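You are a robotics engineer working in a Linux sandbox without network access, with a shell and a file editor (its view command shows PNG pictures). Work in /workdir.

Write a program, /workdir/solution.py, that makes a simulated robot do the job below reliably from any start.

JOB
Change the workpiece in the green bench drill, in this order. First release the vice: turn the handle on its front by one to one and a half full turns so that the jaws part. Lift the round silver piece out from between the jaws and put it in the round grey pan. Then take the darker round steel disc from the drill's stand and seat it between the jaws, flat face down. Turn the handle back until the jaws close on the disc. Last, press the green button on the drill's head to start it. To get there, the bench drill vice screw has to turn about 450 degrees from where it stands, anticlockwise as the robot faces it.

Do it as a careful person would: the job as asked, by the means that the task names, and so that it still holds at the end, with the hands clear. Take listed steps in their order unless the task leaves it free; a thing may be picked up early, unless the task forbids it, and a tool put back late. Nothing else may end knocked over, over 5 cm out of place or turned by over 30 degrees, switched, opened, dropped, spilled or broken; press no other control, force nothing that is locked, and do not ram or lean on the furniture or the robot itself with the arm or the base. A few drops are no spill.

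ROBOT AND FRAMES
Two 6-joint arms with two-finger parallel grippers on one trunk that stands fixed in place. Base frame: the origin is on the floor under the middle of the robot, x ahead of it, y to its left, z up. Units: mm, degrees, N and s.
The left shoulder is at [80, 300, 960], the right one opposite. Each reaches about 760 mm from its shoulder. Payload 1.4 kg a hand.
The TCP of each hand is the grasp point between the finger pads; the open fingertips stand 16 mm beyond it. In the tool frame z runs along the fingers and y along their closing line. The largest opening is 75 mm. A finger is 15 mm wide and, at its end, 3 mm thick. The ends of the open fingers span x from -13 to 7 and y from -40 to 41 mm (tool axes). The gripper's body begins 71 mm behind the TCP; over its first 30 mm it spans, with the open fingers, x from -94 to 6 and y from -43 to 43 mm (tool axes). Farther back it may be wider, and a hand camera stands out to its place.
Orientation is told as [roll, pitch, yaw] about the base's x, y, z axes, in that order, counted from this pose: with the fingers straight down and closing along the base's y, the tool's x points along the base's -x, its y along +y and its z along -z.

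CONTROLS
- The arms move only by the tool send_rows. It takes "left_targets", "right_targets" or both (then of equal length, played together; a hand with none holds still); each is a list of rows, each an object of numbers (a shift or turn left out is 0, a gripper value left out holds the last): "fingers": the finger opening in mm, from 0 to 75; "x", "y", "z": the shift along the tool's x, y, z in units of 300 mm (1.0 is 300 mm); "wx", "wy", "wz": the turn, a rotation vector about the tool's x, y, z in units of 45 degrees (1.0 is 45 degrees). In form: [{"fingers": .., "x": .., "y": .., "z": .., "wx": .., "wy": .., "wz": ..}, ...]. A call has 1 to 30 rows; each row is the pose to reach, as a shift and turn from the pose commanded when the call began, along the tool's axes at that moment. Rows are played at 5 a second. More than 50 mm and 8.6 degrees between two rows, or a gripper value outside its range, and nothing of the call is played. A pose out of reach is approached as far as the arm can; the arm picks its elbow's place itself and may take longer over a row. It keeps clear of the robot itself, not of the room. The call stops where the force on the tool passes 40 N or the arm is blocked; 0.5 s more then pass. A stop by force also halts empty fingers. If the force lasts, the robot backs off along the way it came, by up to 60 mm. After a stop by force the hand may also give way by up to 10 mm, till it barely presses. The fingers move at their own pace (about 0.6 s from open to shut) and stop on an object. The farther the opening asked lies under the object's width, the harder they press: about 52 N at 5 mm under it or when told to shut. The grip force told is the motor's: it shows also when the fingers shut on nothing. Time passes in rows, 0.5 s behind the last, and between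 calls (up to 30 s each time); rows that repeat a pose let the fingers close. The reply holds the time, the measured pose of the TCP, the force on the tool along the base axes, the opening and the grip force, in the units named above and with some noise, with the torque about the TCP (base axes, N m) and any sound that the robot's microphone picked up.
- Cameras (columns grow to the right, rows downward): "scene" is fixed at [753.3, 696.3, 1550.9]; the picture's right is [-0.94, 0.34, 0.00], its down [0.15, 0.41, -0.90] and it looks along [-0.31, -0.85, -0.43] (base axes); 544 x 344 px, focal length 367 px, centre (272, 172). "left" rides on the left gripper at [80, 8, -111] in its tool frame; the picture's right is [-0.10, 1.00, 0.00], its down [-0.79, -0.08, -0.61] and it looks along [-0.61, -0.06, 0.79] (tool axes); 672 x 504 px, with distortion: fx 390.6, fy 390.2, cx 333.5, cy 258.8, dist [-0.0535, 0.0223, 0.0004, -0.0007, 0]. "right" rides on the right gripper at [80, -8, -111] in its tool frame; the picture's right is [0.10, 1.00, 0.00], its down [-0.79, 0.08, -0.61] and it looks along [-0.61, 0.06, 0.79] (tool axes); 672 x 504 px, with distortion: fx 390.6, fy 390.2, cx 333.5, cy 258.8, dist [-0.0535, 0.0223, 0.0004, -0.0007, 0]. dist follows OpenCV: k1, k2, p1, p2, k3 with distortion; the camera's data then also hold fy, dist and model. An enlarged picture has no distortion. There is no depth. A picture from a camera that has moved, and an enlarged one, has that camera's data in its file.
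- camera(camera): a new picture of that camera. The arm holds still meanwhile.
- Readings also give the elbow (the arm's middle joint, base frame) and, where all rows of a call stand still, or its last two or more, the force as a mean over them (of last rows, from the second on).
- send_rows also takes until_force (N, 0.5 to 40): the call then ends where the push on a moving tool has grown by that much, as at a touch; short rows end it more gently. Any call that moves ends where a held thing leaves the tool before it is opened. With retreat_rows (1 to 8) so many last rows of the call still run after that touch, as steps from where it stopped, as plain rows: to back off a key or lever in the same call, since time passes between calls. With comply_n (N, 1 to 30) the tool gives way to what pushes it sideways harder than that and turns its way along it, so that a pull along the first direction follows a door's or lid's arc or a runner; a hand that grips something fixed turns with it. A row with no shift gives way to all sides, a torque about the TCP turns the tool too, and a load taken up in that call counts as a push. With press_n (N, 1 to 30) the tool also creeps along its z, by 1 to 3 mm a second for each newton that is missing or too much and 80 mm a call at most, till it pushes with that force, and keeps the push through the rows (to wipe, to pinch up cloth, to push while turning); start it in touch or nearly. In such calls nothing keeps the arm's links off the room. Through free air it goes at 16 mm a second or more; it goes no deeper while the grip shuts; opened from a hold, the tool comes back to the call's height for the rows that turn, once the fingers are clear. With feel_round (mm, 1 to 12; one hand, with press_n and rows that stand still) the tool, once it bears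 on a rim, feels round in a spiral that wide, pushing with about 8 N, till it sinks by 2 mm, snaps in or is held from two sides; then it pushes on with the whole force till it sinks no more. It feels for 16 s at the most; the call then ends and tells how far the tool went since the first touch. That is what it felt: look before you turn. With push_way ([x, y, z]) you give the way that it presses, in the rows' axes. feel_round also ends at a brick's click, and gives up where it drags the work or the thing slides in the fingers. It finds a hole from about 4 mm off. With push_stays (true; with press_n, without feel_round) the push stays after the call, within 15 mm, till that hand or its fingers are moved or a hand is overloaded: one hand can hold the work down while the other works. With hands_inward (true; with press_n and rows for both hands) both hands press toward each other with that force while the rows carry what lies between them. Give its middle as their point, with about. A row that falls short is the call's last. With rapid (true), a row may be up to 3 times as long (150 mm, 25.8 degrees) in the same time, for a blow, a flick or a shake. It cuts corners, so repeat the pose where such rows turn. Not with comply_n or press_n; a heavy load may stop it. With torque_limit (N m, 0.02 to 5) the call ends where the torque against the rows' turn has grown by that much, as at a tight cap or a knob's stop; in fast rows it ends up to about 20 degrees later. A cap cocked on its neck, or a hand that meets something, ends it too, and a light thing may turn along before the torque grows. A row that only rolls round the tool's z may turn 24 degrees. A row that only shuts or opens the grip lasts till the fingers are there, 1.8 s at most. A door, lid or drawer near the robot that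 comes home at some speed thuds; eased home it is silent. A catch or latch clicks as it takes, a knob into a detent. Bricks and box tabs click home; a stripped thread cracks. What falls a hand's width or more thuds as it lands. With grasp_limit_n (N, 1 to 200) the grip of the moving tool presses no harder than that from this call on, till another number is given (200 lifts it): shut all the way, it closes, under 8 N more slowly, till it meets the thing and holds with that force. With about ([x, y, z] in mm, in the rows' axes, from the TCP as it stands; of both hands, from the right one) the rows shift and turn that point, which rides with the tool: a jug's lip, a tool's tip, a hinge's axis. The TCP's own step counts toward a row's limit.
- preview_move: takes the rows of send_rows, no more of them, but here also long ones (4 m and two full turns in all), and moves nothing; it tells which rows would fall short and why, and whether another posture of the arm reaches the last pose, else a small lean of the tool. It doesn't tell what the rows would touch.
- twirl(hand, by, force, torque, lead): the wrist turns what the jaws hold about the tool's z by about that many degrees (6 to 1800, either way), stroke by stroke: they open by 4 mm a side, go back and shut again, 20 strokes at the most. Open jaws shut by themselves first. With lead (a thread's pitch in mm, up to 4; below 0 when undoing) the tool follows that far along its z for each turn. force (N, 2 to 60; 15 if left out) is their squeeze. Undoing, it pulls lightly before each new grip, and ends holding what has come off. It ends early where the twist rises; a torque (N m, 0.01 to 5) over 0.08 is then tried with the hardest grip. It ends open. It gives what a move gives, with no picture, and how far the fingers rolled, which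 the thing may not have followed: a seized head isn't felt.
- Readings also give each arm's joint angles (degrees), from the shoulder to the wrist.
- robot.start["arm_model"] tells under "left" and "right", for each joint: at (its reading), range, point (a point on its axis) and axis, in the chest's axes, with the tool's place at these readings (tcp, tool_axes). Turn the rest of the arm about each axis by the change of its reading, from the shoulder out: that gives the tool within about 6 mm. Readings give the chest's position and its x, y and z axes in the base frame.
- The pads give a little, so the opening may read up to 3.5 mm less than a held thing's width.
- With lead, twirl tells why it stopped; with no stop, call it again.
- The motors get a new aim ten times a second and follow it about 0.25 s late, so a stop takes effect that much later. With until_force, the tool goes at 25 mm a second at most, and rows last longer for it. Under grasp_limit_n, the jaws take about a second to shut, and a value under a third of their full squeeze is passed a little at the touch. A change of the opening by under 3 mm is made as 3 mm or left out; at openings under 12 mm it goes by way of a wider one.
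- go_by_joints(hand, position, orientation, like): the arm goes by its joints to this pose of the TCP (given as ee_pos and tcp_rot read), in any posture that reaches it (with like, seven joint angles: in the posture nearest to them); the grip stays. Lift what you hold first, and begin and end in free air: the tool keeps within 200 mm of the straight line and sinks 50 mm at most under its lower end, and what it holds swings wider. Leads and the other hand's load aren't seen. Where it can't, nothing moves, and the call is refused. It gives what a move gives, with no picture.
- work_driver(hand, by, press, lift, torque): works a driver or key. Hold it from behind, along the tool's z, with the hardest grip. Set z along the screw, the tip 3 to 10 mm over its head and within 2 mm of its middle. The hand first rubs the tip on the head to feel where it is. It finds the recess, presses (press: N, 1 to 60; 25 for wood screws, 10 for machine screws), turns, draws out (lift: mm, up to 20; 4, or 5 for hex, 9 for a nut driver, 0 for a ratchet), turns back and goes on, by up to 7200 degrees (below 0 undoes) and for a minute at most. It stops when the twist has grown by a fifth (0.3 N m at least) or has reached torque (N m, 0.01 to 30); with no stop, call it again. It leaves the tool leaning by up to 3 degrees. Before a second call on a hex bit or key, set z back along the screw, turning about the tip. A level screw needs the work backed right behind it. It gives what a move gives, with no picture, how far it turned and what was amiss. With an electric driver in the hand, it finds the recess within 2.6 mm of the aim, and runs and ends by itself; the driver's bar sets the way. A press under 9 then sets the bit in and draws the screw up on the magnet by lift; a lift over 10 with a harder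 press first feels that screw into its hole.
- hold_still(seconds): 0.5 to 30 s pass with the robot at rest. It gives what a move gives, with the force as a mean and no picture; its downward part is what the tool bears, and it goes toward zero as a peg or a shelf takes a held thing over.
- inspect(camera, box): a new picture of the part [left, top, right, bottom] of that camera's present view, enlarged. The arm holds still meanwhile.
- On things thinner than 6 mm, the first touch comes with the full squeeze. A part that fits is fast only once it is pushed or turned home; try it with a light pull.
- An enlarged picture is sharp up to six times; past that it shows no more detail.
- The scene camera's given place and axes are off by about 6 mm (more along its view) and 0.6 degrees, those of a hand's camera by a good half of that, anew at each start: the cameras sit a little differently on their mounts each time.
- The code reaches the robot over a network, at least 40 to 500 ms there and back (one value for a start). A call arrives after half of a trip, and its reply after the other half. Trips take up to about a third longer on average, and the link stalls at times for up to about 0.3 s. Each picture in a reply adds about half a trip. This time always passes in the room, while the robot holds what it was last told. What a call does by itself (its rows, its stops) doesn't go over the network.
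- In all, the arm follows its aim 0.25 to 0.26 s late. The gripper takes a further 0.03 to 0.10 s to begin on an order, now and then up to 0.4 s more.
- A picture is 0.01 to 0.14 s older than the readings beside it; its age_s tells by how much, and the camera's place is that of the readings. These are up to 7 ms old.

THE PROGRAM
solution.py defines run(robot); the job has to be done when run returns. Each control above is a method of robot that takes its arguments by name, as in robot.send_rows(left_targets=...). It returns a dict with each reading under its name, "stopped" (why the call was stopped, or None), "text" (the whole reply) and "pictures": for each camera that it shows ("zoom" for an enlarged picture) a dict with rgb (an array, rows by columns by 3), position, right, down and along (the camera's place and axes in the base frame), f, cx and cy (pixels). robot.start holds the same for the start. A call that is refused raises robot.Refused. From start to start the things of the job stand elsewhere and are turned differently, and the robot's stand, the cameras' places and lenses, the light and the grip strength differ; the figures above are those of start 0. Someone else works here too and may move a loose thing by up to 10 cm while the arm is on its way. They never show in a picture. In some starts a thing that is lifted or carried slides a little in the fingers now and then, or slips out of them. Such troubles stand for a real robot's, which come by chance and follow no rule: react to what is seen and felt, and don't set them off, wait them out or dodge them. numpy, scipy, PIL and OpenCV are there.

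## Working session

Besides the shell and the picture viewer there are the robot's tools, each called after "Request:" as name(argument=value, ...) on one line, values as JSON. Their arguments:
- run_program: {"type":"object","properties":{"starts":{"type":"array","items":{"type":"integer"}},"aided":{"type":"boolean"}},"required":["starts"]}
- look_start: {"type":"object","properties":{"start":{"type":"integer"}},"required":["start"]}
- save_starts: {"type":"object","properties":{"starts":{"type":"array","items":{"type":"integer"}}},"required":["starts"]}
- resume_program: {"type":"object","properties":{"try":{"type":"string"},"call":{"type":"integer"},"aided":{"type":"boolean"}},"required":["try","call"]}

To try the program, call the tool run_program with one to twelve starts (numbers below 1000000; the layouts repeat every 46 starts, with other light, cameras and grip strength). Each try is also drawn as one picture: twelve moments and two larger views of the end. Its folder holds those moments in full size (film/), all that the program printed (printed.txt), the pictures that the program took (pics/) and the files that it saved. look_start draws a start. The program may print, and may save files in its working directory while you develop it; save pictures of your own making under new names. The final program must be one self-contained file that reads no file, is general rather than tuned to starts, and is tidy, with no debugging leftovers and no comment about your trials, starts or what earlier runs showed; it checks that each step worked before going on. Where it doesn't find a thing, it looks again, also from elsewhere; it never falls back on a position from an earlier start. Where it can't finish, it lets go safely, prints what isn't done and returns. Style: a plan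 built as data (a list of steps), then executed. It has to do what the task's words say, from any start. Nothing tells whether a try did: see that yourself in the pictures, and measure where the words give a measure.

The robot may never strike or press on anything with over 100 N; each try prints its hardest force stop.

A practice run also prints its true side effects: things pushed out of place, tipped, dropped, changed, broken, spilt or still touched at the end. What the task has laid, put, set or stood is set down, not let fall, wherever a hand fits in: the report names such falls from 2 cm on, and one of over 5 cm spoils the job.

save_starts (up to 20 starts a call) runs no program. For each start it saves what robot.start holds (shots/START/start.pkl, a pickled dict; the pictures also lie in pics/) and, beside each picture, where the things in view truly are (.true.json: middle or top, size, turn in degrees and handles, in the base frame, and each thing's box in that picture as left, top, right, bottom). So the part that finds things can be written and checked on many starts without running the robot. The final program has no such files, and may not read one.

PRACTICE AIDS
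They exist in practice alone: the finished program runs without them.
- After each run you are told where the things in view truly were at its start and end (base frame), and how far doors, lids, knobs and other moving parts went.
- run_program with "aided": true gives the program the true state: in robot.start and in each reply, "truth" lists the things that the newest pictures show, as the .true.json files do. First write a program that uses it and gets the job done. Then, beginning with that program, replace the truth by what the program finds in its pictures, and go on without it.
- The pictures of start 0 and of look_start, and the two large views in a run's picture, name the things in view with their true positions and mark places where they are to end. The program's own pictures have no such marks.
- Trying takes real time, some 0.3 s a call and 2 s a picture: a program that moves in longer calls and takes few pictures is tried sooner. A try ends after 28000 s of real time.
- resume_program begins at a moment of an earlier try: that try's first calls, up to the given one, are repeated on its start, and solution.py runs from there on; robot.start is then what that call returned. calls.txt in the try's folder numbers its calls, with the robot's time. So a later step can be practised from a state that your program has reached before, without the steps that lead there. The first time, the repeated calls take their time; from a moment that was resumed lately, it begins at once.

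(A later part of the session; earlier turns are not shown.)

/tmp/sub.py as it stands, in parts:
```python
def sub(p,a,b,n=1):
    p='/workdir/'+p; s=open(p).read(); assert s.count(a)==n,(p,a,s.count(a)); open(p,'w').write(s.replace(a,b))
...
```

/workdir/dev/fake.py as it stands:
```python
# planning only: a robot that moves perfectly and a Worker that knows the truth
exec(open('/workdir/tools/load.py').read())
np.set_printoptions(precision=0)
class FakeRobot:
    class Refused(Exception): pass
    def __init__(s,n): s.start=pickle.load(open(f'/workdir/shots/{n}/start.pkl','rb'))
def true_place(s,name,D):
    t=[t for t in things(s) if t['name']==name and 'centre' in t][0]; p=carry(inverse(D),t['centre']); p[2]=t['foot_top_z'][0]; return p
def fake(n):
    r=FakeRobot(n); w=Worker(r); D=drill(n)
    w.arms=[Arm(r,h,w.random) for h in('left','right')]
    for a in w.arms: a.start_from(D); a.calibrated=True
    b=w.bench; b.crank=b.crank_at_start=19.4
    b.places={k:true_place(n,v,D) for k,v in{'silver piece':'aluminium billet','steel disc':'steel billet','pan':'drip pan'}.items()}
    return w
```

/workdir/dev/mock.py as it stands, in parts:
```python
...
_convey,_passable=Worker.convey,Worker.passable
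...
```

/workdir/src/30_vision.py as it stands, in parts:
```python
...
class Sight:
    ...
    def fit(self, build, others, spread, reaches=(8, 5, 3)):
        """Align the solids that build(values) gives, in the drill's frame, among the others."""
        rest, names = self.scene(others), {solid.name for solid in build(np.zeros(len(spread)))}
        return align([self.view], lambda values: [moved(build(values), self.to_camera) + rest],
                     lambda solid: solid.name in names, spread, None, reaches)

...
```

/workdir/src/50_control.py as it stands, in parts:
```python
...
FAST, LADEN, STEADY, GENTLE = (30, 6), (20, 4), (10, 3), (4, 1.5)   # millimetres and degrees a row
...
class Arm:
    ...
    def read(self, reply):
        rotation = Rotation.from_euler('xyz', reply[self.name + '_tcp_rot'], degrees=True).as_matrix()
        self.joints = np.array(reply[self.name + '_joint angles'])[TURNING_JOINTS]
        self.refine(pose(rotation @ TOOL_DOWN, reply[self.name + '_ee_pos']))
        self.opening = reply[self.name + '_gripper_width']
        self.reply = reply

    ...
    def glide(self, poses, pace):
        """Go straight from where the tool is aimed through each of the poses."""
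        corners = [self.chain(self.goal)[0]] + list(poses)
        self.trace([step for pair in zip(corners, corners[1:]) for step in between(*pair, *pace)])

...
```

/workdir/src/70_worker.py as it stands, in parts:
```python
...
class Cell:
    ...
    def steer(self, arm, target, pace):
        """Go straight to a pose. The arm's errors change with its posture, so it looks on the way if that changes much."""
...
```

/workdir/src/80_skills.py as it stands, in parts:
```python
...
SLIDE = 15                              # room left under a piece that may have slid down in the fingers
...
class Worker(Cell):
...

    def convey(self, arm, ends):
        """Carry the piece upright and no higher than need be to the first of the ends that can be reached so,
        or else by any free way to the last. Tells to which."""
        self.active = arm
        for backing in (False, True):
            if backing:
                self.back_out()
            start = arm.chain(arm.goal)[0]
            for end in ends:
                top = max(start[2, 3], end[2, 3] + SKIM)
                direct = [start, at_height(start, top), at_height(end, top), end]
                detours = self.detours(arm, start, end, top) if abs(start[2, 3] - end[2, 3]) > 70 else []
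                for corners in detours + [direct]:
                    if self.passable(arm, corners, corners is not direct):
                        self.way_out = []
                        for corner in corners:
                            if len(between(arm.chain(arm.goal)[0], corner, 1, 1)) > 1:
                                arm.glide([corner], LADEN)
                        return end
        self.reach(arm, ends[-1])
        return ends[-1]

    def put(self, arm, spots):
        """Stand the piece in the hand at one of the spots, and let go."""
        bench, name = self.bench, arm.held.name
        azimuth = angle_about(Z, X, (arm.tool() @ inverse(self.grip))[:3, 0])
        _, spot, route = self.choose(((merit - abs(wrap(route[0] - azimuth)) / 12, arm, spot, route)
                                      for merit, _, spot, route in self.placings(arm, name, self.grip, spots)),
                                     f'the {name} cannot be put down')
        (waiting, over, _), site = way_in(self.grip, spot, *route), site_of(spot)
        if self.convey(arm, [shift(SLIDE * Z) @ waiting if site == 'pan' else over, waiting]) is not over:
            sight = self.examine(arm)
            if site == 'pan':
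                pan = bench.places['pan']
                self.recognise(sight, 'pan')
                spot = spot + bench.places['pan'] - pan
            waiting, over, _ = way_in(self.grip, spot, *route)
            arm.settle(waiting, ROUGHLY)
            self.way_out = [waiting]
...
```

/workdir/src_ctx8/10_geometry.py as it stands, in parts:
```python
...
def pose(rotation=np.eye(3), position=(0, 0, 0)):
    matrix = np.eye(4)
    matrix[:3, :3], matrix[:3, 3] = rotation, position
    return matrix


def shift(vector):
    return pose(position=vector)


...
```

```bash
cd /workdir && cat src/50_control.py src/70_worker.py
```

```text
# ---------------------------------------------------------------- moving and looking with one arm

DEAD_BAND = np.array([0.15, 0.7, 0.5, 0.45, 0.28, 0.25])    # degrees by which friction holds each joint back
STIFFNESS = np.array([1400, 1400, 1400, 190, 190, 190])     # newton millimetres a degree
# An arm's errors: where the drill stands (6), what its joints read (6), how its hand sits on the wrist (6).
# Their likely size at first, their change from look to look, and the change that happens now and then.
ARM_ERROR = np.array([13, 13, 3, 0.4, 0.4, 0.8] + [0.9, 1.0, 1.2, 3.0, 1.8, 2.2] + [2, 2, 2, 0.6, 0.6, 0.6])
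ARM_DRIFT = np.array([0] * 6 + [0.16] * 6 + [0.8, 0.8, 0.8, 0.1, 0.1, 0.1])
ARM_SURPRISE = np.array([0] * 12 + [14, 14, 14, 0.8, 0.8, 0.8])
WIDE_OPEN = 75.0
FAST, LADEN, STEADY, GENTLE = (30, 6), (20, 4), (10, 3), (4, 1.5)   # millimetres and degrees a row


class Setback(Exception):
    """Something did not go as planned."""


class Arm:
    """An arm with its camera. Its poses are true ones in the drill's frame, as far as its looks have taught it."""

    def __init__(self, robot, name, random):
        self.robot, self.name, self.random = robot, name, random
        self.kinematics = Kinematics(robot.start, name)
        self.lead, self.bias, self.held, self.weight = np.zeros(6), np.zeros(6), None, 0.0
        self.read(robot.start)
        self.goal = self.aim = self.last_look = self.joints
        view = View(robot.start['pictures'][name])
        self.stated_mount = inverse(view.pose) @ self.kinematics.chain(self.joints)[0]
        fingers = hand_solids(self.opening)
        fit = align([view], lambda values: [moved(fingers, nudge(values) @ self.stated_mount)],
                    lambda solid: solid.name == 'finger', [3, 3, 3.5, 0.3, 0.3, 0.3], None, (24, 16, 8, 4, 3))
        self.mount = nudge(fit.values) @ self.stated_mount
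        self.camera = inverse(self.mount)[:3, 3]

    def start_from(self, drill):
        self.to_drill, self.calibrated = inverse(drill), False
        self.learn(np.zeros(len(ARM_ERROR)), np.diag(ARM_ERROR ** 2))

    def learn(self, errors, doubt):
        self.errors, self.doubt = errors, doubt
        self.frame, self.seat = nudge(errors[:6], HUB / (2, 1, 1)) @ self.to_drill, nudge(errors[12:])

    def read(self, reply):
        rotation = Rotation.from_euler('xyz', reply[self.name + '_tcp_rot'], degrees=True).as_matrix()
        self.joints = np.array(reply[self.name + '_joint angles'])[TURNING_JOINTS]
        self.refine(pose(rotation @ TOOL_DOWN, reply[self.name + '_ee_pos']))
        self.opening = reply[self.name + '_gripper_width']
        self.reply = reply

    def refine(self, stated_tool):
        joints = self.kinematics.solve(stated_tool, self.joints, spare=-10)
        self.joints = self.joints if joints is None else joints

    def rebase(self, share=1.0):
        """In free air: go on from where the arm is, and take a share of its miss as a lasting one."""
        self.goal, self.bias = self.joints, self.bias + share * (self.goal - self.joints)

    def chain(self, joints):
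        tool, points, axes = self.kinematics.chain(joints + self.errors[6:12])
        return self.frame @ tool @ self.seat, carry(self.frame, points), axes @ self.frame[:3, :3].T

    def tool(self):
        return self.chain(self.joints)[0]

    def force(self):
        return self.frame[:3, :3] @ self.reply[self.name + '_contact_force']

    def sag(self, joints, push=0.0):
        """Degrees by which each joint gives under the weight that the hand carries and the push that it gives."""
        tool, points, axes = self.chain(joints)
        return -np.cross(axes, tool[:3, 3] - points) @ (self.weight * Z + push) / STIFFNESS

    def solids(self):
        return arm_solids(self.chain(self.joints), self.opening, self.camera)

    def hand(self):
        """Spheres that cover the hand and what it holds, in the tool's frame."""
        load = [] if self.held is None else [[(*self.held.centre, 25)]]
        return np.concatenate([hand_spheres(self.opening, self.camera)] + load)

    def spheres(self, joints, hand):
        """The arm's spheres in a posture, with those of the hand given in the tool's frame."""
        chain = self.chain(joints)
        return np.r_[np.c_[carry(chain[0], hand[:, :3]), hand[:, 3]], link_spheres(chain)]

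    def postures(self, poses, spare=3.0):
        """A posture for each of the poses, with so many degrees to spare at every joint; None if one is out of reach."""
        kinematics, found = self.kinematics, []
        for target in poses:
            joints = kinematics.posture(inverse(self.frame) @ target @ inverse(self.seat))
            if joints is None:
                return None
            found.append(joints - self.errors[6:12])
            if (found[-1] < kinematics.low + spare).any() or (found[-1] > kinematics.high - spare).any():
                return None
        return found

    def leeway(self, joints):
        """Degrees to the nearest end of a joint's range, or millimetres to the full stretch if those are fewer."""
        stretch = ((joints[2] - self.kinematics.straight) / 7.2) ** 2
        return min(stretch, np.minimum(joints - self.kinematics.low, self.kinematics.high - joints).min())

    def send(self, rows, **options):
        try:
            reply = self.robot.send_rows(**{self.name + '_targets': rows}, **options)
        except self.robot.Refused as refusal:
            raise Setback(f'a move was refused: {refusal}')
        self.read(reply)
        if reply['stopped']:
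            self.goal, self.aim, self.lead, self.bias = self.joints, self.joints - self.sag(self.joints), np.zeros(6), np.zeros(6)
        return reply['stopped']

    def follow(self, postures, eagerness=3.0, push=0.0):
        """Go through the postures, one a row, leading each joint by its friction and its load."""
        aims = [self.kinematics.chain(self.aim)[0]]
        for posture in postures:
            self.lead = np.clip(self.lead + eagerness * (posture - self.goal), -DEAD_BAND, DEAD_BAND)
            self.goal, self.aim = posture, posture + self.lead + self.bias - self.sag(posture, push)
            aims += between(aims[-1], self.kinematics.chain(self.aim)[0], 45, 8)
        for first in range(1, len(aims), 30):
            steps = [inverse(aims[first - 1]) @ aim for aim in aims[first:first + 30]]
            rows = [np.r_[step[:3, 3] / 300, turn_vector(step[:3, :3]) / 45].tolist() for step in steps]
            stopped = self.send([dict(zip(('x', 'y', 'z', 'wx', 'wy', 'wz'), row)) for row in rows])
            if stopped:
                raise Setback(f'the {self.name} arm was stopped: {stopped}')

    def sweep(self, way, pace):
        """Go straight, by the joints, from each posture of the way to the next."""
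        postures, last = [], self.chain(way[0])[0]
        for start, end in zip(way, way[1:]):
            fine = np.linspace(start, end, int(np.abs(end - start).max() / 0.25) + 2)[1:]
            for number, posture in enumerate(fine, 1):
                tool = self.chain(posture)[0]
                if number == len(fine) or len(between(last, tool, *pace)) > 1:
                    postures.append(posture)
                    last = tool
        self.follow(postures)

    def trace(self, poses):
        """Go through the poses, one a row, or as near to them as the arm can stretch."""
        postures = [self.goal]
        for target in poses:
            postures.append(self.kinematics.solve(target, postures[-1], self.chain, 0.5, 12.0))
            if postures[-1] is None:
                raise Setback(f'the {self.name} arm cannot follow its way')
        self.follow(postures[1:])

    def glide(self, poses, pace):
        """Go straight from where the tool is aimed through each of the poses."""
        corners = [self.chain(self.goal)[0]] + list(poses)
        self.trace([step for pair in zip(corners, corners[1:]) for step in between(*pair, *pace)])

    def slide(self, vector, pace=GENTLE):
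        self.glide([shift(vector) @ self.chain(self.goal)[0]], pace)

    def settle(self, target, limits):
        """In free air: bring the tool to the target, within limits along the drill's axes."""
        weights, bias = 1 / np.r_[limits, 2.0, 2.0, 2.0], self.bias
        for attempt in range(9):
            tool, points, axes = self.chain(self.joints)
            miss = weights * np.r_[target[:3, 3] - tool[:3, 3], turn_vector(target[:3, :3] @ tool[:3, :3].T)]
            self.rebase()
            if np.abs(miss[:3]).max() < 1 + attempt // 6 and np.abs(miss[3:]).max() < 1.5 + attempt // 6:
                return
            jacobian = weights * np.c_[np.radians(np.cross(axes, tool[:3, 3] - points)), axes]
            step = np.linalg.solve(jacobian @ jacobian.T + 0.15 * np.eye(6), jacobian @ miss)
            self.follow([self.goal + step * (0.65 if attempt else 0.8)], 1.3)
        self.bias = bias
        self.follow([self.joints])
        raise Setback(f'something is in the way of the {self.name} hand')

    def relax(self):
        """Stop pressing on whatever the hand touches."""
        self.sweep([self.goal, self.joints], STEADY)

    def fingers(self, opening):
        self.send([{'fingers': opening}])
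        return self.opening

    def look(self, solids, blockers):
        """Take a picture, and learn the arm's errors from how the drill lies in it."""
        view = View(self.robot.camera(camera=self.name)['pictures'][self.name])
        self.refine(view.pose @ self.stated_mount)
        travel = min(1.0, 0.3 + np.abs(self.joints - self.last_look).max() / 30)
        errors, doubt, self.last_look = self.errors, self.doubt + np.diag(ARM_DRIFT ** 2) * travel, self.joints
        expected, columns = self.mount @ inverse(self.tool()), []
        for step in np.eye(len(errors)) * 0.01:
            self.learn(errors + step, doubt)
            change = self.mount @ inverse(self.tool()) @ inverse(expected)
            columns.append(np.r_[change[:3, 3], turn_vector(change[:3, :3])] / 0.01)
        jacobian = np.array(columns).T
        hand = moved(hand_solids(self.opening), self.mount) + moved(blockers, expected)
        load = [] if self.held is None else [self.held.moved(self.mount)]

        def match(doubt):
            return lock_on(view, moved(solids, expected), hand + load, is_matched, jacobian @ doubt @ jacobian.T, self.random)

        fit = match(doubt)
        for wider in (doubt + np.diag(share * ARM_SURPRISE) ** 2 for share in (0.5, 1, 1)) if fit.count > 200 else ():
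            other = fit.support < 0.33 and match(wider)
            if other and other.support > max(0.33, fit.support + 0.08):
                fit, doubt = other, wider
        self.learn(errors, doubt)
        sure = fit.support > 0.25 and fit.count > 80
        if sure:
            self.calibrated, spread = True, jacobian @ doubt @ jacobian.T
            gain = doubt @ jacobian.T @ np.linalg.inv(spread)
            self.learn(errors + gain @ fit.values, doubt - gain @ (spread - fit.covariance) @ gain.T)
        return Sight(view, self.mount @ inverse(self.tool()), hand, sure)


# ---------------------------------------------------------------- getting about and finding things

GAZE = turn(-22 * Y) @ Z                # a line of sight past the fingertips, in the tool's frame
VICE = np.array([-110.0, 0.0, 915.0])
SEARCH_TARGETS = [np.array([-60, 0, SEAT]), *carry(STAND_POSE, np.r_[grid((-330, -190), (-160, 0, 160), [STAND_TOP]),
                                                                    grid((-40, 110), (-190, 190), [STAND_TOP])])]
CHANCE, LIKELY = 0.15, 0.28             # merits that anything may reach, and that suggest the thing sought
PROOF = 0.42                            # merit beyond chance, over several sights, that proves it
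LIKENESS = 0.1                          # merit that the empty jaws have as a standing piece, or the pan's rim as a lying one


class Cell:
    """Both arms at the bench: planning their ways, and looking for things."""

    def __init__(self, robot):
        self.robot, self.random = robot, np.random.default_rng(0)
        self.bench, self.arms, self.active, self.setbacks = Bench(), [], None, 0
        self.lost_at, self.doubted = VICE, np.inf

    def choose(self, options, complaint=''):
        """The best of (merit, arm, ...) options. After setbacks, chance has a say, so that tries differ."""
        options = list(options)
        if not options:
            raise Setback(complaint)
        return max(options, key=lambda option: option[0] + 4 * (option[1] is self.active)
                   + 3 * min(self.setbacks, 3) * self.random.random())[1:]

    def obstacles(self, arm, without=(), clutter=False):
        """What the arm has to keep clear of while the other one is at rest."""
        resting = [solid for other in self.arms if other is not arm
                   for solid in arm_solids(other.chain(other.kinematics.home), WIDE_OPEN, other.camera)]
        return Obstacles(self.bench.solids(without) + moved(TRUNK, arm.frame) + resting + [CLUTTER] * clutter)

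    def travel(self, arm, goal, opening=None):
        """Bring the arm to a posture by a free way, after the other has gone to rest."""
        if self.active not in (None, arm):
            self.rest()
        self.active = arm
        if opening is not None and abs(arm.opening - opening) > 2:
            arm.fingers(opening)
        obstacles, hand = self.obstacles(arm, clutter=True), arm.hand()
        ends = [(end, obstacles.clearance(arm.spheres(end, hand), 60)) for end in (arm.joints, goal)]

        def free(joints):
            needed = min([margin] + [room - 1.5 + 1.5 * np.abs(joints - end).max() for end, room in ends])
            return obstacles.clearance(arm.spheres(joints, hand), margin) >= needed

        for margin in (25, 14) if arm.calibrated else (55, 40):
            way = find_way(arm.joints, goal, free, arm.kinematics.low + 6, arm.kinematics.high - 6, self.random)
            if way:
                arm.rebase(0.3)
                return arm.sweep(way, FAST if arm.held is None else LADEN)
        raise Setback(f'the {arm.name} arm has no free way')

    def reach(self, arm, tool, opening=None):
        """Travel to a pose of the tool."""
        postures = arm.postures([tool], 0.0)
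        if not postures:
            raise Setback(f'the {arm.name} arm does not reach so far')
        self.travel(arm, postures[0], opening)

    def rest(self):
        if self.active:
            self.travel(self.active, self.active.kinematics.home)
        self.active = None

    def look(self, arm):
        others = [solid for other in self.arms if other is not arm for solid in other.solids()]
        return arm.look(self.bench.solids(), others)

    def steer(self, arm, target, pace):
        """Go straight to a pose. The arm's errors change with its posture, so it looks on the way if that changes much."""
        for _ in range(5):
            poses = between(arm.chain(arm.goal)[0], target, 6, 2)
            changes = np.abs(np.array(arm.postures(poses, 0.0) or [arm.last_look]) - arm.last_look).max(1)
            if changes[-1] < 28:
                break
            arm.glide([poses[np.argmax(changes > 16)]], pace)
            self.look(arm)
        arm.glide([target], pace)

    def viewpoints(self, arm, target, distance, without, used):
        """Options (merit, arm, posture) from which the arm's camera sees the target, if possible from a new side."""
        obstacles, hand, solids = self.obstacles(arm, clutter=True), arm.hand(), self.bench.solids(without)
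        marks = lathe(target, Z, [(0, 18), (-8, 18)], 6)
        for azimuth, tilt, farther in grid(np.arange(-120, 121, 20), np.arange(0, 61, 15), (0, 110)):
            axes = tool_axes(azimuth, tilt)
            gaze = axes @ GAZE
            eye = target - (distance + farther) * gaze
            postures = arm.postures([pose(axes, eye - axes @ arm.camera)], spare=8)
            if postures and obstacles.clearance(arm.spheres(postures[0], hand), 60) > (25 if arm.calibrated else 55):
                share = np.mean(cast(solids, eye, unit(marks - eye))[1] > np.linalg.norm(marks - eye, axis=1) - 5)
                novelty = min([0.4] + [np.linalg.norm(unit(target - sight.eye()) - gaze) for sight in used])
                merit = 30 * share + 15 * unit(VICE - eye) @ gaze + 20 * min(0.7, -gaze[2]) + 30 * novelty - farther / 20
                yield merit - 20 * (-gaze[2] < GRAZING) * bool(without & set(TOPS)) - np.abs(postures[0] - arm.joints).mean() / 5, arm, postures[0]

    def view(self, target, without, arms=None, distance=290, used=()):
        """Take a camera to where it sees the target, if there is such a place, and look. A laden arm does all the looking."""
        arms = arms or [arm for arm in self.arms if arm.held] or self.arms
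        options = [option for arm in arms for option in self.viewpoints(arm, target, distance, without, used)]
        if not options:
            return None
        arm, posture = self.choose(options)
        self.travel(arm, posture)
        return self.look(arm)

    def calibrate(self, arm):
        """Have the arm learn where the drill is, unless it knows."""
        if not arm.calibrated:
            self.view(VICE, CRANK_PARTS, [arm], 340)
        if not arm.calibrated:
            raise Setback(f'the {arm.name} hand does not see the drill')

    def overview(self):
        """An enlarged view of the stand from the fixed camera."""
        region = self.scene.view.project(carry(self.scene.to_camera, block((-400, -50), (-220, 180), (STAND_TOP, JAW_TOP))))
        low, high = np.clip([region.min(0), region.max(0)], 0, self.scene.view.size)
        zoom = View(self.robot.inspect(camera='scene', box=[int(edge) for edge in (*low, *high)])['pictures']['zoom'])
        robot = [solid for arm in self.arms for solid in arm.solids()] + moved(TRUNK, self.arms[0].frame)
        return Sight(zoom, self.scene.to_camera, moved(robot, self.scene.to_camera))

    def sights(self, name, known, used):
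        """Views in which to seek a thing: where it was, from the fixed camera, then in the pan and all over the stand."""
        if known is not None:
            yield self.view(known + TOPS[name].centre, {name})
        if not any(arm.held for arm in self.arms):
            self.rest()
        yield self.overview()
        pan = [self.bench.places['pan'] + 30 * Z] if 'pan' in self.bench.places else []
        last = self.lost_at if known is None else known
        for target in pan + sorted(SEARCH_TARGETS, key=lambda target: np.linalg.norm((target - last)[:2])):
            yield self.view(target, {name}, distance=340, used=used)

    def evidence(self, sights, name, find):
        """How much the sights together speak for a find, and how the best of them has it."""
        checks = [self.bench.check(sight, name, find.place, find.heading, 8) for sight in sights]
        clearest = max((find for find, _ in checks), key=lambda find: find.merit)
        chance = CHANCE + LIKENESS * (site_of(find.place) == ('jaws' if find.heading is None else 'pan'))
        return clearest._replace(merit=sum(find.merit - chance * share for find, share in checks))

    def locate(self, name):
        """Find a loose thing and note how it rests. Looks are added, from other sides, until the evidence is enough."""
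        bench, sights = self.bench, []
        known = bench.places.pop(name, None)
        for sight in filter(None, self.sights(name, known, sights)):
            sights.append(sight)
            if known is not None:
                find, _ = bench.check(sight, name, known, bench.headings[name], 14)
                if find.merit > LIKELY:
                    return bench.note(name, find.place, find.heading)
            suspects = [find for find in bench.search(sight, name)[:4] if find.merit > CHANCE]
            for closer in (True, True, True, False) if suspects else ():
                find = max((self.evidence(sights, name, find) for find in suspects), key=lambda find: find.merit)
                if find.merit > PROOF and len(sights) > 1:
                    return bench.note(name, find.place, find.heading)
                worth = closer and find.merit > LIKELY - CHANCE
                close_up = worth and self.view(find.place + TOPS[name].centre, {name}, distance=240, used=sights)
                if not close_up:
                    break
                sights.append(close_up)
                suspects += bench.search(close_up, name, find.place, 40)[:2]
        raise Setback(f'the {name} is nowhere to be seen')

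    def recognise(self, sight, name):
        """Note where exactly a thing is. It is a setback if the sight shows its place without it, unless that was checked before."""
        place = self.bench.places[name]
        find, share = self.bench.check(sight, name, place, self.bench.headings[name], 14)
        if find.merit > CHANCE:
            self.bench.note(name, find.place, find.heading)
        elif share > 0.5 and find.merit < CHANCE / 2 and np.linalg.norm(place - self.doubted) > 10:
            self.doubted = place
            raise Setback(f'the {name} is not seen where it was')

    def find_crank(self, within):
        sight = self.view(HUB, CRANK_PARTS, distance=260)
        if not sight or not self.bench.measure_crank(sight, within):
            raise Setback('the handle of the vice is not in view')

    def survey(self):
        """Find the drill, its handle and the loose things."""
        self.rest()
        picture = self.robot.camera(camera='scene') if self.setbacks else self.robot.start
        view, robot = View(picture['pictures']['scene']), list(TRUNK)
        for name in ('left', 'right'):
            kinematics = Kinematics(self.robot.start, name)
            robot += arm_solids(kinematics.chain(kinematics.home), WIDE_OPEN, (80, 0, -111))
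        fit, drill = find_drill(view, robot)[0]
        if fit.support < 0.25:
            raise Setback('the drill is not in view')
        self.scene = Sight(view, nudge(fit.values) @ inverse(view.pose) @ drill, [])
        self.arms = self.arms or [Arm(self.robot, name, self.random) for name in ('left', 'right')]
        for arm in self.arms:
            arm.start_from(drill)
        self.bench, sight = Bench(), self.overview()
        self.bench.note('silver piece', self.bench.spots('jaws')[0][1])
        for name in ('pan', 'steel disc'):
            finds = [find for find in self.bench.search(sight, name, kinds=[STANDING]) if site_of(find.place) == 'stand']
            if finds and finds[0].merit > PROOF:
                self.bench.note(name, finds[0].place)
        for arm in self.arms:
            self.calibrate(arm)
        self.find_crank(180)
        self.bench.crank_at_start = self.bench.crank
        for name in ('pan', 'steel disc'):
            if name not in self.bench.places:
                self.locate(name)
```

```bash
cd /workdir && cat src/60_bench.py src/90_plan.py; cat dev/mock.py; cat dev/full.py
```

```text
# ---------------------------------------------------------------- what is known of the work

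CRANK_PARTS = {solid.name for solid in CRANK}
STANDING, LYING = [None], list(range(0, 180, 20))
SKY = 1e5 * Z
# Loose things may be anywhere on the stand, so the arms travel above this layer.
CLUTTER = Solid('clutter', 'plain', block((-400, 400), (-235, 235), (730, 812))).moved(STAND_POSE)


def site_of(place):
    return {SEAT: 'jaws', DECK: 'deck', PAN_FLOOR: 'pan'}.get(place[2], 'stand')


class Bench:
    """The vice's state and the loose things' places (under their middles) and, if they lie, headings, in the drill's frame."""

    def __init__(self):
        self.crank = self.crank_at_start = None
        self.places, self.headings = {}, dict.fromkeys(TOPS)

    def note(self, name, place, heading=None):
        self.places[name], self.headings[name] = place, heading

    def pose(self, name):
        return shift(self.places[name]) @ stance(name, self.headings[name])

    def turned(self):
        return 0.0 if self.crank_at_start is None else self.crank - self.crank_at_start

    def travel(self):
        return self.turned() * SCREW_LEAD / 360

    def gap(self):
        return FIXED_FACE - SLIDING_FACE + self.travel()

    def solids(self, without=()):
        solids = DRILL + SURROUNDINGS + moved(SLIDING_JAW, shift(-self.travel() * X))
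        if self.crank is not None:
            solids += moved(CRANK, crank_pose(self.crank))
        for name in self.places:
            solids += moved(PAN if name == 'pan' else [PIECES[name]], self.pose(name))
        return [solid for solid in solids if solid.name not in without]

    def spots(self, site):
        """Where a piece may be stood at a site: [(drawback, place)]."""
        if site == 'jaws':
            return [(0, np.array([FIXED_FACE - self.gap() / 2, 0, SEAT]))]
        if site == 'deck':
            return [(drawback, np.array([x - self.travel(), 0, DECK])) for drawback, x in ((0, -116), (3, -141), (3, -95))]
        middle = np.r_[self.places['pan'][:2], PAN_FLOOR]
        outward = unit((middle - HUB * (0.75, 0, 0)) * (1, 1, 0))
        return [(0, middle), (3, middle + 12 * outward)] + [(6, middle + 24 * turn(angle * Z) @ outward) for angle in (0, -45, 45)]

    def resting_places(self, name):
        """Every place where a thing could be standing."""
        stand = carry(STAND_POSE, grid(np.arange(-396, 200, 4), np.arange(-232, 236, 4), [STAND_TOP]))
        radius = TOPS[name].points[:, 0].max()
        places = [stand[(stand[:, 0] < -100 - radius) | (abs(stand[:, 1]) > 112 + radius)]]
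        if name != 'pan':
            plate = grid(np.arange(-96, 130, 4), np.arange(-108, 110, 4), [BASE_TOP])
            places += [plate[np.hypot(plate[:, 0] + 40, plate[:, 1]) > 95],
                       grid(np.arange(-168, -70, 3) - self.travel(), np.arange(-42, 43, 3), [DECK]),
                       grid(np.arange(FIXED_FACE - self.gap() + 20, FIXED_FACE - 18.5, 2), np.arange(-42, 43, 2), [SEAT])]
            if 'pan' in self.places:
                middle, floor = self.places['pan'], grid(np.arange(-45, 46, 3), np.arange(-45, 46, 3), [PAN_FLOOR - STAND_TOP])
                places[0] = places[0][np.linalg.norm(places[0] - middle, axis=1) > 80]
                places.append(middle + floor[np.hypot(floor[:, 0], floor[:, 1]) < 46])
            for other in set(PIECES) & set(self.places) - {name}:
                places = [part[np.linalg.norm(part - self.places[other], axis=1) > 36] for part in places]
        return np.concatenate(places)

    def hazards(self, places):
        """How badly a piece would fall from each of the places: worst onto an edge, or from high up into the pan."""
        solids = [solid for solid in self.solids() if solid.points[:, 2].min() < DECK]
        rays = (places[:, None] + lathe(-SKY, Z, [(0, 6), (0, 24), (0, 45)], 8)).reshape(-1, 3)
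        drops = np.minimum(cast(solids, SKY, unit(rays))[1] - np.linalg.norm(rays, axis=1), STAND_TOP).reshape(len(places), -1)
        ragged = 0.2 + 0.2 * (np.ptp(drops, axis=1) > 6) + 0.3 * (np.ptp(drops[:, :16], axis=1) > 6)
        over_pan = np.linalg.norm((places - self.places.get('pan', np.inf))[:, :2], axis=1) < 70
        return np.minimum(drops.max(1) / 150, 1.3) * ragged + 0.5 * over_pan * (drops[:, 0] > 48)

    def search(self, sight, name, near=None, within=np.inf, kinds=None):
        """Finds of a thing in a sight, best first. The kinds are the headings to try, for standing and for lying."""
        places, others = self.resting_places(name), self.solids(without={name})
        if near is not None:
            places = places[np.linalg.norm(places - near, axis=1) < within]
        kinds = kinds or [STANDING] + [LYING] * (name in PIECES)
        finds = [find for headings in kinds for find in sight.search(name, others, places, headings)
                 if find.heading is None or site_of(find.place) != 'jaws']
        return sorted(finds, key=lambda find: -find.merit)

    def check(self, sight, name, place, heading, within):
        """Seek a thing as it is thought to be: the find, and the share of it that the sight could show."""
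        share = sight.face(figure(name, heading).moved(shift(place)), self.solids(without={name}))[1].mean()
        finds = self.search(sight, name, place, within, [[heading]]) if share > 0.25 else []
        return finds[0] if finds else Find(0.0, place, heading), share

    def measure_crank(self, sight, within):
        """Find the crank's angle within so many degrees of the one expected. Tells how well it was seen."""
        others, expected = self.solids(without=CRANK_PARTS), self.crank or 0.0
        angles, rest, field = expected + np.arange(-within, within + 1, 5.0), sight.scene(others), sight.view.edge_field(2)
        scores = []
        for angle in angles:
            solids = moved(CRANK, sight.to_camera @ crank_pose(angle)) + rest
            outline = Outline(sight.view, solids, lambda solid: solid.name in CRANK_PARTS, 3)
            scores.append(outline.scores(sight.view, field, solids, [np.eye(4)])[0] if len(outline.owner) else 0.0)
        fits = [(angle, sight.fit(lambda values: moved(CRANK, shift(values[1:]) @ crank_pose(angle + values[0])), others, [5, 1, 1, 1]))
                for angle in angles[best_apart(angles[:, None], scores, 14, 3)]]
        angle, fit = max(fits, key=lambda entry: entry[1].support * entry[1].count ** 0.5)
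        if fit.support > 0.25 and fit.count > 15:
            self.crank = angle + fit.values[0]
            return fit
        return None


# ---------------------------------------------------------------- the plan

ATTEMPTS = 9
PLAN = [
    ('find the drill and the things around it', Worker.survey, ()),
    ('release the vice', Worker.open_vice, (425, 475)),
    ('put the silver piece in the pan', Worker.bring, ('silver piece', 'pan')),
    ('seat the steel disc between the jaws', Worker.bring, ('steel disc', 'jaws')),
    ('close the jaws on the disc', Worker.close_vice, ()),
    ('start the drill', Worker.press_start, ()),
    ('draw the hands back', Worker.rest, ()),
]


def attempt(worker, step, arguments):
    """Try a step until it has worked. Tells if it did."""
    worker.setbacks = 0
    for _ in range(ATTEMPTS):
        try:
            if worker.setbacks:
                worker.recover()
            step(worker, *arguments)
            return True
        except Setback as setback:
            print('setback:', setback)
            worker.setbacks += 1
    return False


def run(robot):
    worker = Worker(robot)
    for number, (what, step, arguments) in enumerate(PLAN):
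        if not attempt(worker, step, arguments):
            worker.setbacks = 0
            attempt(worker, Worker.give_up, ())
            print('not done:', '; '.join(entry[0] for entry in PLAN[number:]))
            return
        print('done:', what)
# whole plan against a robot that moves perfectly, with the truth in place of vision
exec(open('/workdir/dev/fake.py').read())
class Mock:
    class Refused(Exception): pass
    def __init__(s,n,trouble=None):
        s.start=pickle.load(open(f'/workdir/shots/{n}/start.pkl','rb')); s.D=drill(n); s.rng=np.random.default_rng(n); s.trouble=trouble
        s.K={h:Kinematics(s.start,h) for h in('left','right')}; s.q={h:rjoints(s.start,h) for h in s.K}; s.C={h:s.K[h].chain(s.q[h])[0] for h in s.K}; s.open={h:75. for h in s.K}
        s.b=Bench(); s.b.crank=s.b.crank_at_start=19.4; s.calls=0; s.held=None; s.peg=None; s.worst=(99,''); s.started=False; s.most=0; s.looks=0; s.band=DEAD_BAND*s.rng.uniform(.5,1.4)*s.rng.uniform(.8,1.2,6)
        s.b.places={k:true_place(n,v,s.D) for k,v in{'silver piece':'aluminium billet','steel disc':'steel billet','pan':'drip pan'}.items()}
    def reply(s,stopped=None):
        r={'stopped':stopped,'text':'','heard':'click' if s.started else None}
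        for h in s.K:
            T=s.K[h].chain(s.q[h])[0]; r[h+'_ee_pos']=T[:3,3].tolist(); r[h+'_tcp_rot']=Rotation.from_matrix(T[:3,:3]@TOOL_DOWN).as_euler('xyz',degrees=True).tolist()
            r[h+'_joint angles']=np.insert(s.q[h],2,0).tolist(); r[h+'_gripper_width']=s.open[h]; r[h+'_contact_force']=[0,0,0]
        return r
    def hold_still(s,seconds): return s.reply()
    def send_rows(s,left_targets=None,right_targets=None,**k):
        s.calls+=1; h='left' if left_targets else 'right'; rows=left_targets or right_targets; C0=s.C[h]; assert len(rows)<=30
        for row in rows:
            g=lambda *n:np.array([row.get(x,0) for x in n]); last=s.C[h]; s.C[h]=C0@pose(turn(45*g('wx','wy','wz')),300*g('x','y','z'))
            d=inverse(last)@s.C[h]; assert np.linalg.norm(d[:3,3])<50 and np.linalg.norm(turn_vector(d[:3,:3]))<8.6
            T=inverse(s.D)@s.C[h]
            if s.peg is not None:
                _,y,z=carry(T,PEG_IN_HAND)-HUB; a=s.b.crank+wrap(np.degrees(np.arctan2(y,z))-s.b.crank)
                stop=19.4-270 if site_of(s.b.places['steel disc'])=='jaws' else -9999
                if a<stop: T=crank_pose(stop-a)@T; a=stop
                s.b.crank=a; s.most=max(s.most,s.b.turned())
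            q=s.K[h].solve(s.D@T,s.q[h],spare=0)
            if q is not None:
                if s.held: _,p,ax=s.K[h].chain(q); q=q-PIECE_WEIGHT[s.held[0]]*np.cross(ax,(s.D@T)[:3,3]-p)[:,2]/STIFFNESS
                e=q-s.q[h]; s.q[h]=np.where(abs(e)>s.band*1.2,q-np.sign(e)*s.band*.85,s.q[h])
            T=inverse(s.D)@s.K[h].chain(s.q[h])[0]; T1=T
            if abs(T[0,3])<30 and abs(T[1,3])<60 and tip_height(T)<JAW_TOP: T=with_tips_at(T,JAW_TOP)
            if T is not T1: q=s.K[h].solve(s.D@T,s.q[h],spare=0); s.q[h]=s.q[h] if q is None else q
            if s.held:
                name,grip=s.held; at=(T@inverse(grip))[:3,3]
                if s.trouble=='slip' and at[2]>960 and s.rng.random()<.1: s.trouble=None; s.held=None; s.open[h]=0.; R=s.b.resting_places(name); s.b.note(name,s.rng.choice(R[np.linalg.norm((R-at)[:,:2],axis=1)<130]),s.rng.uniform(0,180)); print('   slipped to',name,s.b.places[name],round(s.b.headings[name])); return s.reply('left the tool')
            if s.peg is None and s.b.crank is not None:
                ch=s.K[h].chain(s.q[h]); Tt=inverse(s.D)@ch[0]; hand=hand_spheres(s.open[h],np.array([80,0,-111.])); L=link_spheres(ch); L[:,:3]=carry(inverse(s.D),L[:,:3])
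                sp=np.r_[np.c_[carry(Tt,hand[:,:3]),hand[:,3]][hand[:,3]>5],L]; c=Obstacles(s.b.solids()).clearance(sp) if s.calls%1==0 and row is rows[-1] else 99
                if c<s.worst[0]: s.worst=(round(c,1),s.calls)
            if s.open[h]<5 and not s.held:
                tip=carry(T,FINGERTIP).mean(0); p=s.b.places.get('steel disc')
                if p is not None and tip[2]<790 and np.linalg.norm((p-tip)[:2]+12*unit(T[:2,2]))<26: s.b.places['steel disc']=p+(T[:3,3]-(inverse(s.D)@last)[:3,3])*(1,1,0)
                if np.linalg.norm(tip-BUTTON-4*X)<4: s.started=True
            if 'fingers' in row:
                o=row['fingers']
                if o<s.open[h]:
                    if np.linalg.norm(carry(T,PEG_IN_HAND)-carry(crank_pose(s.b.crank),PEG))<8: s.peg=1; o=18.2
                    for name in PIECES:
                        p=s.b.places.get(name)
                        if p is not None and np.linalg.norm((carry(T,(.5,0,6))-p)[:2])<(12 if s.b.headings[name] is None else 22) and 0<tip_height(T)-p[2]<PIECE_HEIGHT[name]:
                            G=inverse(s.b.pose(name))@T; o=38.9 if abs(G[2,1])<.7 else PIECE_HEIGHT[name]-1
                            s.held=(name,G); del s.b.places[name]; s.b.headings[name]=None
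                else:
                    s.peg=None
                    if s.held:
                        name,grip=s.held; at=(T@inverse(grip))[:3,3]; R=s.b.resting_places(name); R=R[R[:,2]<at[2]+45]; R=R[np.linalg.norm((R-at)[:,:2],axis=1)<5]; s.b.places[name]=np.r_[at[:2],R[:,2].max()]; s.held=None
                s.open[h]=o
        if s.trouble in('pan','steel disc') and s.b.turned()>400 and s.trouble in s.b.places and np.linalg.norm(T[:3,3]-s.b.places[s.trouble])<200 and (s.trouble=='pan')==bool(s.held):
            name=s.trouble; old=s.b.places.pop(name); R=s.b.resting_places(name); d=np.linalg.norm(R-old,axis=1); R=R[(d>40)&(d<100)&(R[:,2]==770)]
            if name=='pan': R=R[np.linalg.norm(R-s.b.places['steel disc'],axis=1)>92]
            s.b.places[name]=s.rng.choice(R); s.trouble=None; print('   moved',name,old,'to',s.b.places[name])
        return s.reply()
    def sag(s,name,h,T):
        _,p,ax=s.K[h].chain(s.q[h]); J=np.cross(ax,(s.D@T)[:3,3]-p)[:,2]; return -np.sum(J*np.radians(PIECE_WEIGHT[name]*J/STIFFNESS))
    def camera(s,camera): return s.start
def install(m):
    G=globals()
    def look(arm,solids,blockers): arm.calibrated=True; m.looks+=1; return Sight(None,arm.mount@inverse(arm.tool()),[])
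    Arm.look=look; Cell.overview=lambda s:s.scene
    def examine(w,arm):
        w.grip=pose(turn(-np.degrees(np.arctan2(-m.held[1][0,1],m.held[1][1,1]))*Z))@m.held[1]; m.looks+=1
    Worker.examine=examine; Worker.running=lambda w,s:m.started
    Bench.check=lambda b,sight,name,place,heading,within:(Find(.7,m.b.places[name].copy(),m.b.headings[name]),1) if np.linalg.norm(m.b.places[name]-place)<within else (Find(0,place,heading),1)
    def search(b,sight,name,near=None,within=np.inf,kinds=None):
        p=m.b.places[name]; return [Find(.7,p.copy(),m.b.headings[name])] if near is None or np.linalg.norm(p-near)<within else []
    Bench.search=search
    def measure(b,sight,within): b.crank=m.b.crank; return True
    Bench.measure_crank=measure
    G['find_drill']=lambda v,r:[(Fit(np.zeros(9),None,.5,100),m.D)]
_convey,_passable=Worker.convey,Worker.passable
def convey(w,arm,ends):
    w.tries=[]; r=_convey(w,arm,ends); print(''.join('-+'[bool(t)] for t in w.tries)); return r
def passable(w,*a): r=_passable(w,*a); w.__dict__.setdefault('tries',[]).append(r); return r
Worker.convey,Worker.passable=convey,passable
if __name__=='__main__':
    trouble=None; _print=print
    for a in sys.argv[1:]:
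        if not a.isdigit(): trouble={'disc':'steel disc'}.get(a,a); continue
        m=Mock(int(a),trouble); install(m); t=time.time(); said=[]
        print=lambda *x:said.append(' '.join(map(str,x)))
        try: run(m)
        except Exception:
            import traceback; said.append(traceback.format_exc()[-700:])
        _print(a,{k[:6]:site_of(v) for k,v in m.b.places.items() if k!='pan'},'most',round(m.most),'gap',round(m.b.gap(),1),'started',m.started,'calls',m.calls,'looks',m.looks,'worst',m.worst,'cpu',round(time.time()-t),[x for x in said if not x.startswith('done')],flush=True)
_print=print
def print(*a): note('PRINT',*a)
run=traced(run)
```

```bash
cd /workdir && cp -r src src_ctx9 && cat > /tmp/e.py <<'EOF'
exec(open('tools/sub.py').read())
sub('src/70_worker.py','''    def steer(self, arm, target, pace):
        """Go straight to a pose. The arm's errors change with its posture, so it looks on the way if that changes much."""
        for _ in range(5):''','''    def steer(self, arm, target, pace, looks=5):
        """Go straight to a pose. The arm's errors change with its posture, so it looks on the way if that changes much."""
        for _ in range(looks):''')
sub('src/80_skills.py','''    def convey(self, arm, ends):''','''    def convey(self, arm, ends, looks=0):''')
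sub('src/80_skills.py','''                                arm.glide([corner], LADEN)''','''                                self.steer(arm, corner, LADEN, looks)''')
sub('src/80_skills.py','''        if self.convey(arm, [shift(SLIDE * Z) @ waiting if site == 'pan' else over, waiting]) is not over:''','''        nearest = shift(SLIDE * Z) @ waiting if site == 'pan' else over
        if self.convey(arm, [nearest, waiting], 5 if site == 'jaws' else 0) is not over:''')
sub('dev/mock.py','arm.calibrated=True; m.looks+=1;','arm.calibrated=True; arm.last_look=arm.joints; m.looks+=1;')
sub('dev/mock.py','''@m.held[1]; m.looks+=1''','''@m.held[1]; m.looks+=1; arm.last_look=arm.joints''')
sub('dev/mock.py','def convey(w,arm,ends):','def convey(w,*a):')
sub('dev/mock.py','_convey(w,arm,ends)','_convey(w,*a)')
EOF
python /tmp/e.py; grep -n "convey" dev/*.py | head; grep -n "\.sure\|sure" src/*.py dev/trace.py; cat dev/trace.py
```

```text
dev/mock.py:82:_convey,_passable=Worker.convey,Worker.passable
dev/mock.py:83:def convey(w,*a):
dev/mock.py:84:    w.tries=[]; r=_convey(w,*a); print(''.join('-+'[bool(t)] for t in w.tries)); return r
dev/mock.py:86:Worker.convey,Worker.passable=convey,passable
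src/30_vision.py:245:    """A view whose camera has a known place in the drill's frame; sure if the view itself bears that out."""
src/30_vision.py:247:    def __init__(self, view, to_camera, blockers, sure=True):
src/30_vision.py:248:        self.view, self.to_camera, self.blockers, self.sure = view, to_camera, blockers, sure
src/50_control.py:206:        sure = fit.support > 0.25 and fit.count > 80
src/50_control.py:207:        if sure:
src/50_control.py:211:        return Sight(view, self.mount @ inverse(self.tool()), hand, sure)
src/60_bench.py:99:    def measure_crank(self, sight, within):
src/70_worker.py:178:        if not sight or not self.bench.measure_crank(sight, within):
src/80_skills.py:135:        if not bench.measure_crank(self.look(arm), 20):
src/80_skills.py:164:        self.bench.measure_crank(self.look(arm), 40)
src/80_skills.py:181:        """A measure of the room that the arm has in a posture, aside from a piece. Fingertips need less of it."""
dev/trace.py:53:hook(Bench,'measure_crank',lambda r,b,s,w:note('crank',b.crank,'true',tcrank(),r and (round(r.support,2),r.count,r.values)))


# ---- development only: traces of calls with the truth beside them
import pickle, time, functools
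np.set_printoptions(suppress=True, linewidth=170, precision=1)
class Tr:
    lines=[]; moves=[]; truth=None; looks=[]; t0=time.time(); n=0; depth=0
def note(*a):
    Tr.lines.append(f'[{Tr.n}] '+' '.join(str(round(float(x),2)) if isinstance(x,(float,np.floating)) else str(x) for x in a))
class Spy:
    def __init__(s,robot):
        s._r=robot; s.start=robot.start; s.Refused=robot.Refused; s.log=[]; Tr.truth={}; s.take(robot.start)
        Tr.D=truth_frame(robot.start['truth']) if robot.start.get('truth') else None
    def take(s,r):
        for t in r.get('truth') or []:
            if 'centre' in t: Tr.truth[t['name']]=t
    def __getattr__(s,k):
        f=getattr(s._r,k)
        def g(**kw):
            r=f(**kw); Tr.n+=1; s.take(r); s.log.append((k,kw,{a:b for a,b in r.items() if a not in('pictures',)}))
            extra=[l for l in r['text'].split('\n') if l and not l.startswith(('stops so far','t:','left_','right_','chest','left joints','right joints'))] if k=='send_rows' else []
            if extra or r['stopped']: note('   TEXT',extra,r['stopped'])
            return r
        return g
def tplace(name):
    t=Tr.truth.get({'silver piece':'aluminium billet','steel disc':'steel billet','pan':'drip pan'}[name])
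    if t is None or Tr.D is None: return None
    p=carry(inverse(Tr.D),t['centre']); p[2]=t['foot_top_z'][0]; return p,t['tilt']
def tcrank():
    t=Tr.truth.get('bench drill vice screw'); return None if t is None else round(469.4-t['now'],1)
def hook(cls,name,after):
    f=getattr(cls,name)
    @functools.wraps(f)
    def g(*a,**k):
        r=f(*a,**k); after(r,*a,**k); return r
    setattr(cls,name,g)
_pc=lock_on
def lock_on(view,solids,blockers,wanted,*a):
    fit=_pc(view,solids,blockers,wanted,*a); Tr.fit=fit
    if wanted is not is_matched: note('in hand',fit.support,fit.count,fit.values)
    return fit
def _look(r,arm,solids,blockers):
    f=Tr.fit; note(f'look#{len(Tr.looks)}',arm.name,'sup',f.support,f.count,'nudge',f.values,'tool',arm.tool()[:3,3])
    Tr.looks.append(dict(rgb=r.view.rgb.astype('u1'),focal=r.view.focal,middle=r.view.middle,to_camera=r.to_camera,mount=arm.mount,opening=arm.opening,crank=Tr.w.bench.crank,crank0=Tr.w.bench.crank_at_start,
        places=dict(Tr.w.bench.places),headings=dict(Tr.w.bench.headings),held=None if arm.held is None else (arm.held.name,arm.held.points),arm=arm.name,n=Tr.n,truth={k:tplace(k) for k in TOPS},tcrank=tcrank(),tool=arm.tool()))
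hook(Arm,'look',_look)
hook(Arm,'fingers',lambda r,arm,o:note('fingers',o,'->',r,'tool',arm.tool()[:3,3],'F',arm.force()))
hook(Arm,'settle',lambda r,arm,t,tol:note('settle',arm.tool()[:3,3]-t[:3,3]))
def _follow(r,arm,p,*a,**k):
    Tr.moves.append(dict(n=Tr.n,arm=arm.name,rows=len(p),dq=arm.joints-arm.goal,lead=arm.lead.copy(),bias=arm.bias.copy(),weight=arm.weight,q=arm.joints.copy(),aim=arm.aim.copy(),sag=arm.sag(arm.joints),opening=arm.opening,fine=bool(a)))
hook(Arm,'follow',_follow)
hook(Arm,'follow',lambda r,arm,p,*a,**k:note('  follow',len(p),'miss',arm.tool()[:3,3]-arm.chain(arm.goal)[0][:3,3],'dq',arm.joints-arm.goal,'F',arm.force(),*(('crank',Tr.w.crank_in_hand(arm),tcrank()) if 10<arm.opening<22 else (arm.opening,tplace(arm.held.name),'believed',carry(arm.tool()@inverse(Tr.w.grip),(0,0,0))) if arm.held else ())))
hook(Bench,'measure_crank',lambda r,b,s,w:note('crank',b.crank,'true',tcrank(),r and (round(r.support,2),r.count,r.values)))
hook(Bench,'search',lambda r,b,s,name,*a,**k:note('search',name,[(round(float(m),2),p.round(1).tolist(),h and round(h)) for m,p,h in r[:2]],'true',tplace(name)))
hook(Cell,'choose',lambda r,c,o,*t:note('choose',r[0].name,*[np.round(x,1) if isinstance(x,(float,np.ndarray)) and np.size(x)<7 else type(x).__name__ for x in r[1:]]))
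hook(Cell,'evidence',lambda r,c,s,name,f:note('evidence',len(s),r.merit,r.place,r.heading))
hook(Cell,'locate',lambda r,c,name:note('located',name,c.bench.places[name],c.bench.headings[name],'true',tplace(name)))
hook(Worker,'push',lambda r,w,name,arm,poses,end:note('pushed',name,'to',end,'true',tplace(name)))
hook(Cell,'__init__',lambda r,c,robot:setattr(Tr,'w',c))
def traced(body):
    def run(robot):
        spy=Spy(robot)
        try: body(spy)
        except Exception:
            import traceback; note(traceback.format_exc()); print(traceback.format_exc()[-400:])
        finally:
            [note('errors',a.name,a.errors.round(2).tolist()) for a in Tr.w.arms]; note('real time',time.time()-Tr.t0,'cpu',time.process_time())
            open('trace.txt','w').write('\n'.join(Tr.lines)+'\n'); pickle.dump(spy.log,open('log.pkl','wb'))
            for l in Tr.looks: l['rgb']=cv2.imencode('.jpg',l['rgb'],[1,97])[1]
            pickle.dump(Tr.looks,open('looks.pkl','wb')); pickle.dump(Tr.moves,open('moves.pkl','wb'))
    return run
```

```bash
cd /workdir && export OMP_NUM_THREADS=1 && (timeout 550 python dev/mock.py 27 19 > /tmp/m1.txt 2>&1 & timeout 550 python dev/mock.py 1 39 > /tmp/m2.txt 2>&1; wait; cat /tmp/m1.txt /tmp/m2.txt)
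```

```text
27 {'silver': 'pan', 'steel ': 'jaws'} most 460 gap 40.0 started True calls 196 looks 48 worst (5.9, 57) cpu 51 ['-+', '+', '+', '+']
19 {'silver': 'pan', 'steel ': 'jaws'} most 460 gap 40.1 started True calls 204 looks 48 worst (-5.1, 88) cpu 29 ['+', '+', '+', '+']
1 {'silver': 'pan', 'steel ': 'jaws'} most 448 gap 40.0 started True calls 201 looks 46 worst (6.6, 85) cpu 47 ['-+', '+', '-+', '+']
39 {'silver': 'pan', 'steel ': 'jaws'} most 452 gap 40.0 started True calls 209 looks 45 worst (4.3, 92) cpu 38 ['+', '+', '+', '+']
```

```bash
cd /workdir && cat > /tmp/e.py <<'EOF'
exec(open('tools/sub.py').read())
sub('src/30_vision.py','''in the drill's frame; sure if the view itself bears that out."""''','''in the drill's frame."""''')
sub('src/30_vision.py','''blockers, sure=True):
        self.view, self.to_camera, self.blockers, self.sure = view, to_camera, blockers, sure''','''blockers):
        self.view, self.to_camera, self.blockers = view, to_camera, blockers''')
sub('src/50_control.py','''        sure = fit.support > 0.25 and fit.count > 80
        if sure:''','''        if fit.support > 0.25 and fit.count > 80:''')
sub('src/50_control.py',''', hand, sure)''',''', hand)''')
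EOF
python /tmp/e.py; grep -n "Sight(" src/*.py dev/mock.py tools/looks.py; ./build.sh dev/full.py
```

```text
src/50_control.py:210:        return Sight(view, self.mount @ inverse(self.tool()), hand)
src/70_worker.py:122:        return Sight(zoom, self.scene.to_camera, moved(robot, self.scene.to_camera))
src/70_worker.py:192:        self.scene = Sight(view, nudge(fit.values) @ inverse(view.pose) @ drill, [])
dev/mock.py:70:    def look(arm,solids,blockers): arm.calibrated=True; arm.last_look=arm.joints; m.looks+=1; return Sight(None,arm.mount@inverse(arm.tool()),[])
tools/looks.py:7:        l['view']=v; l['bench']=b; l['sight']=Sight(v,l['to_camera'],moved(hand_solids(l['opening']),l['mount']))
```

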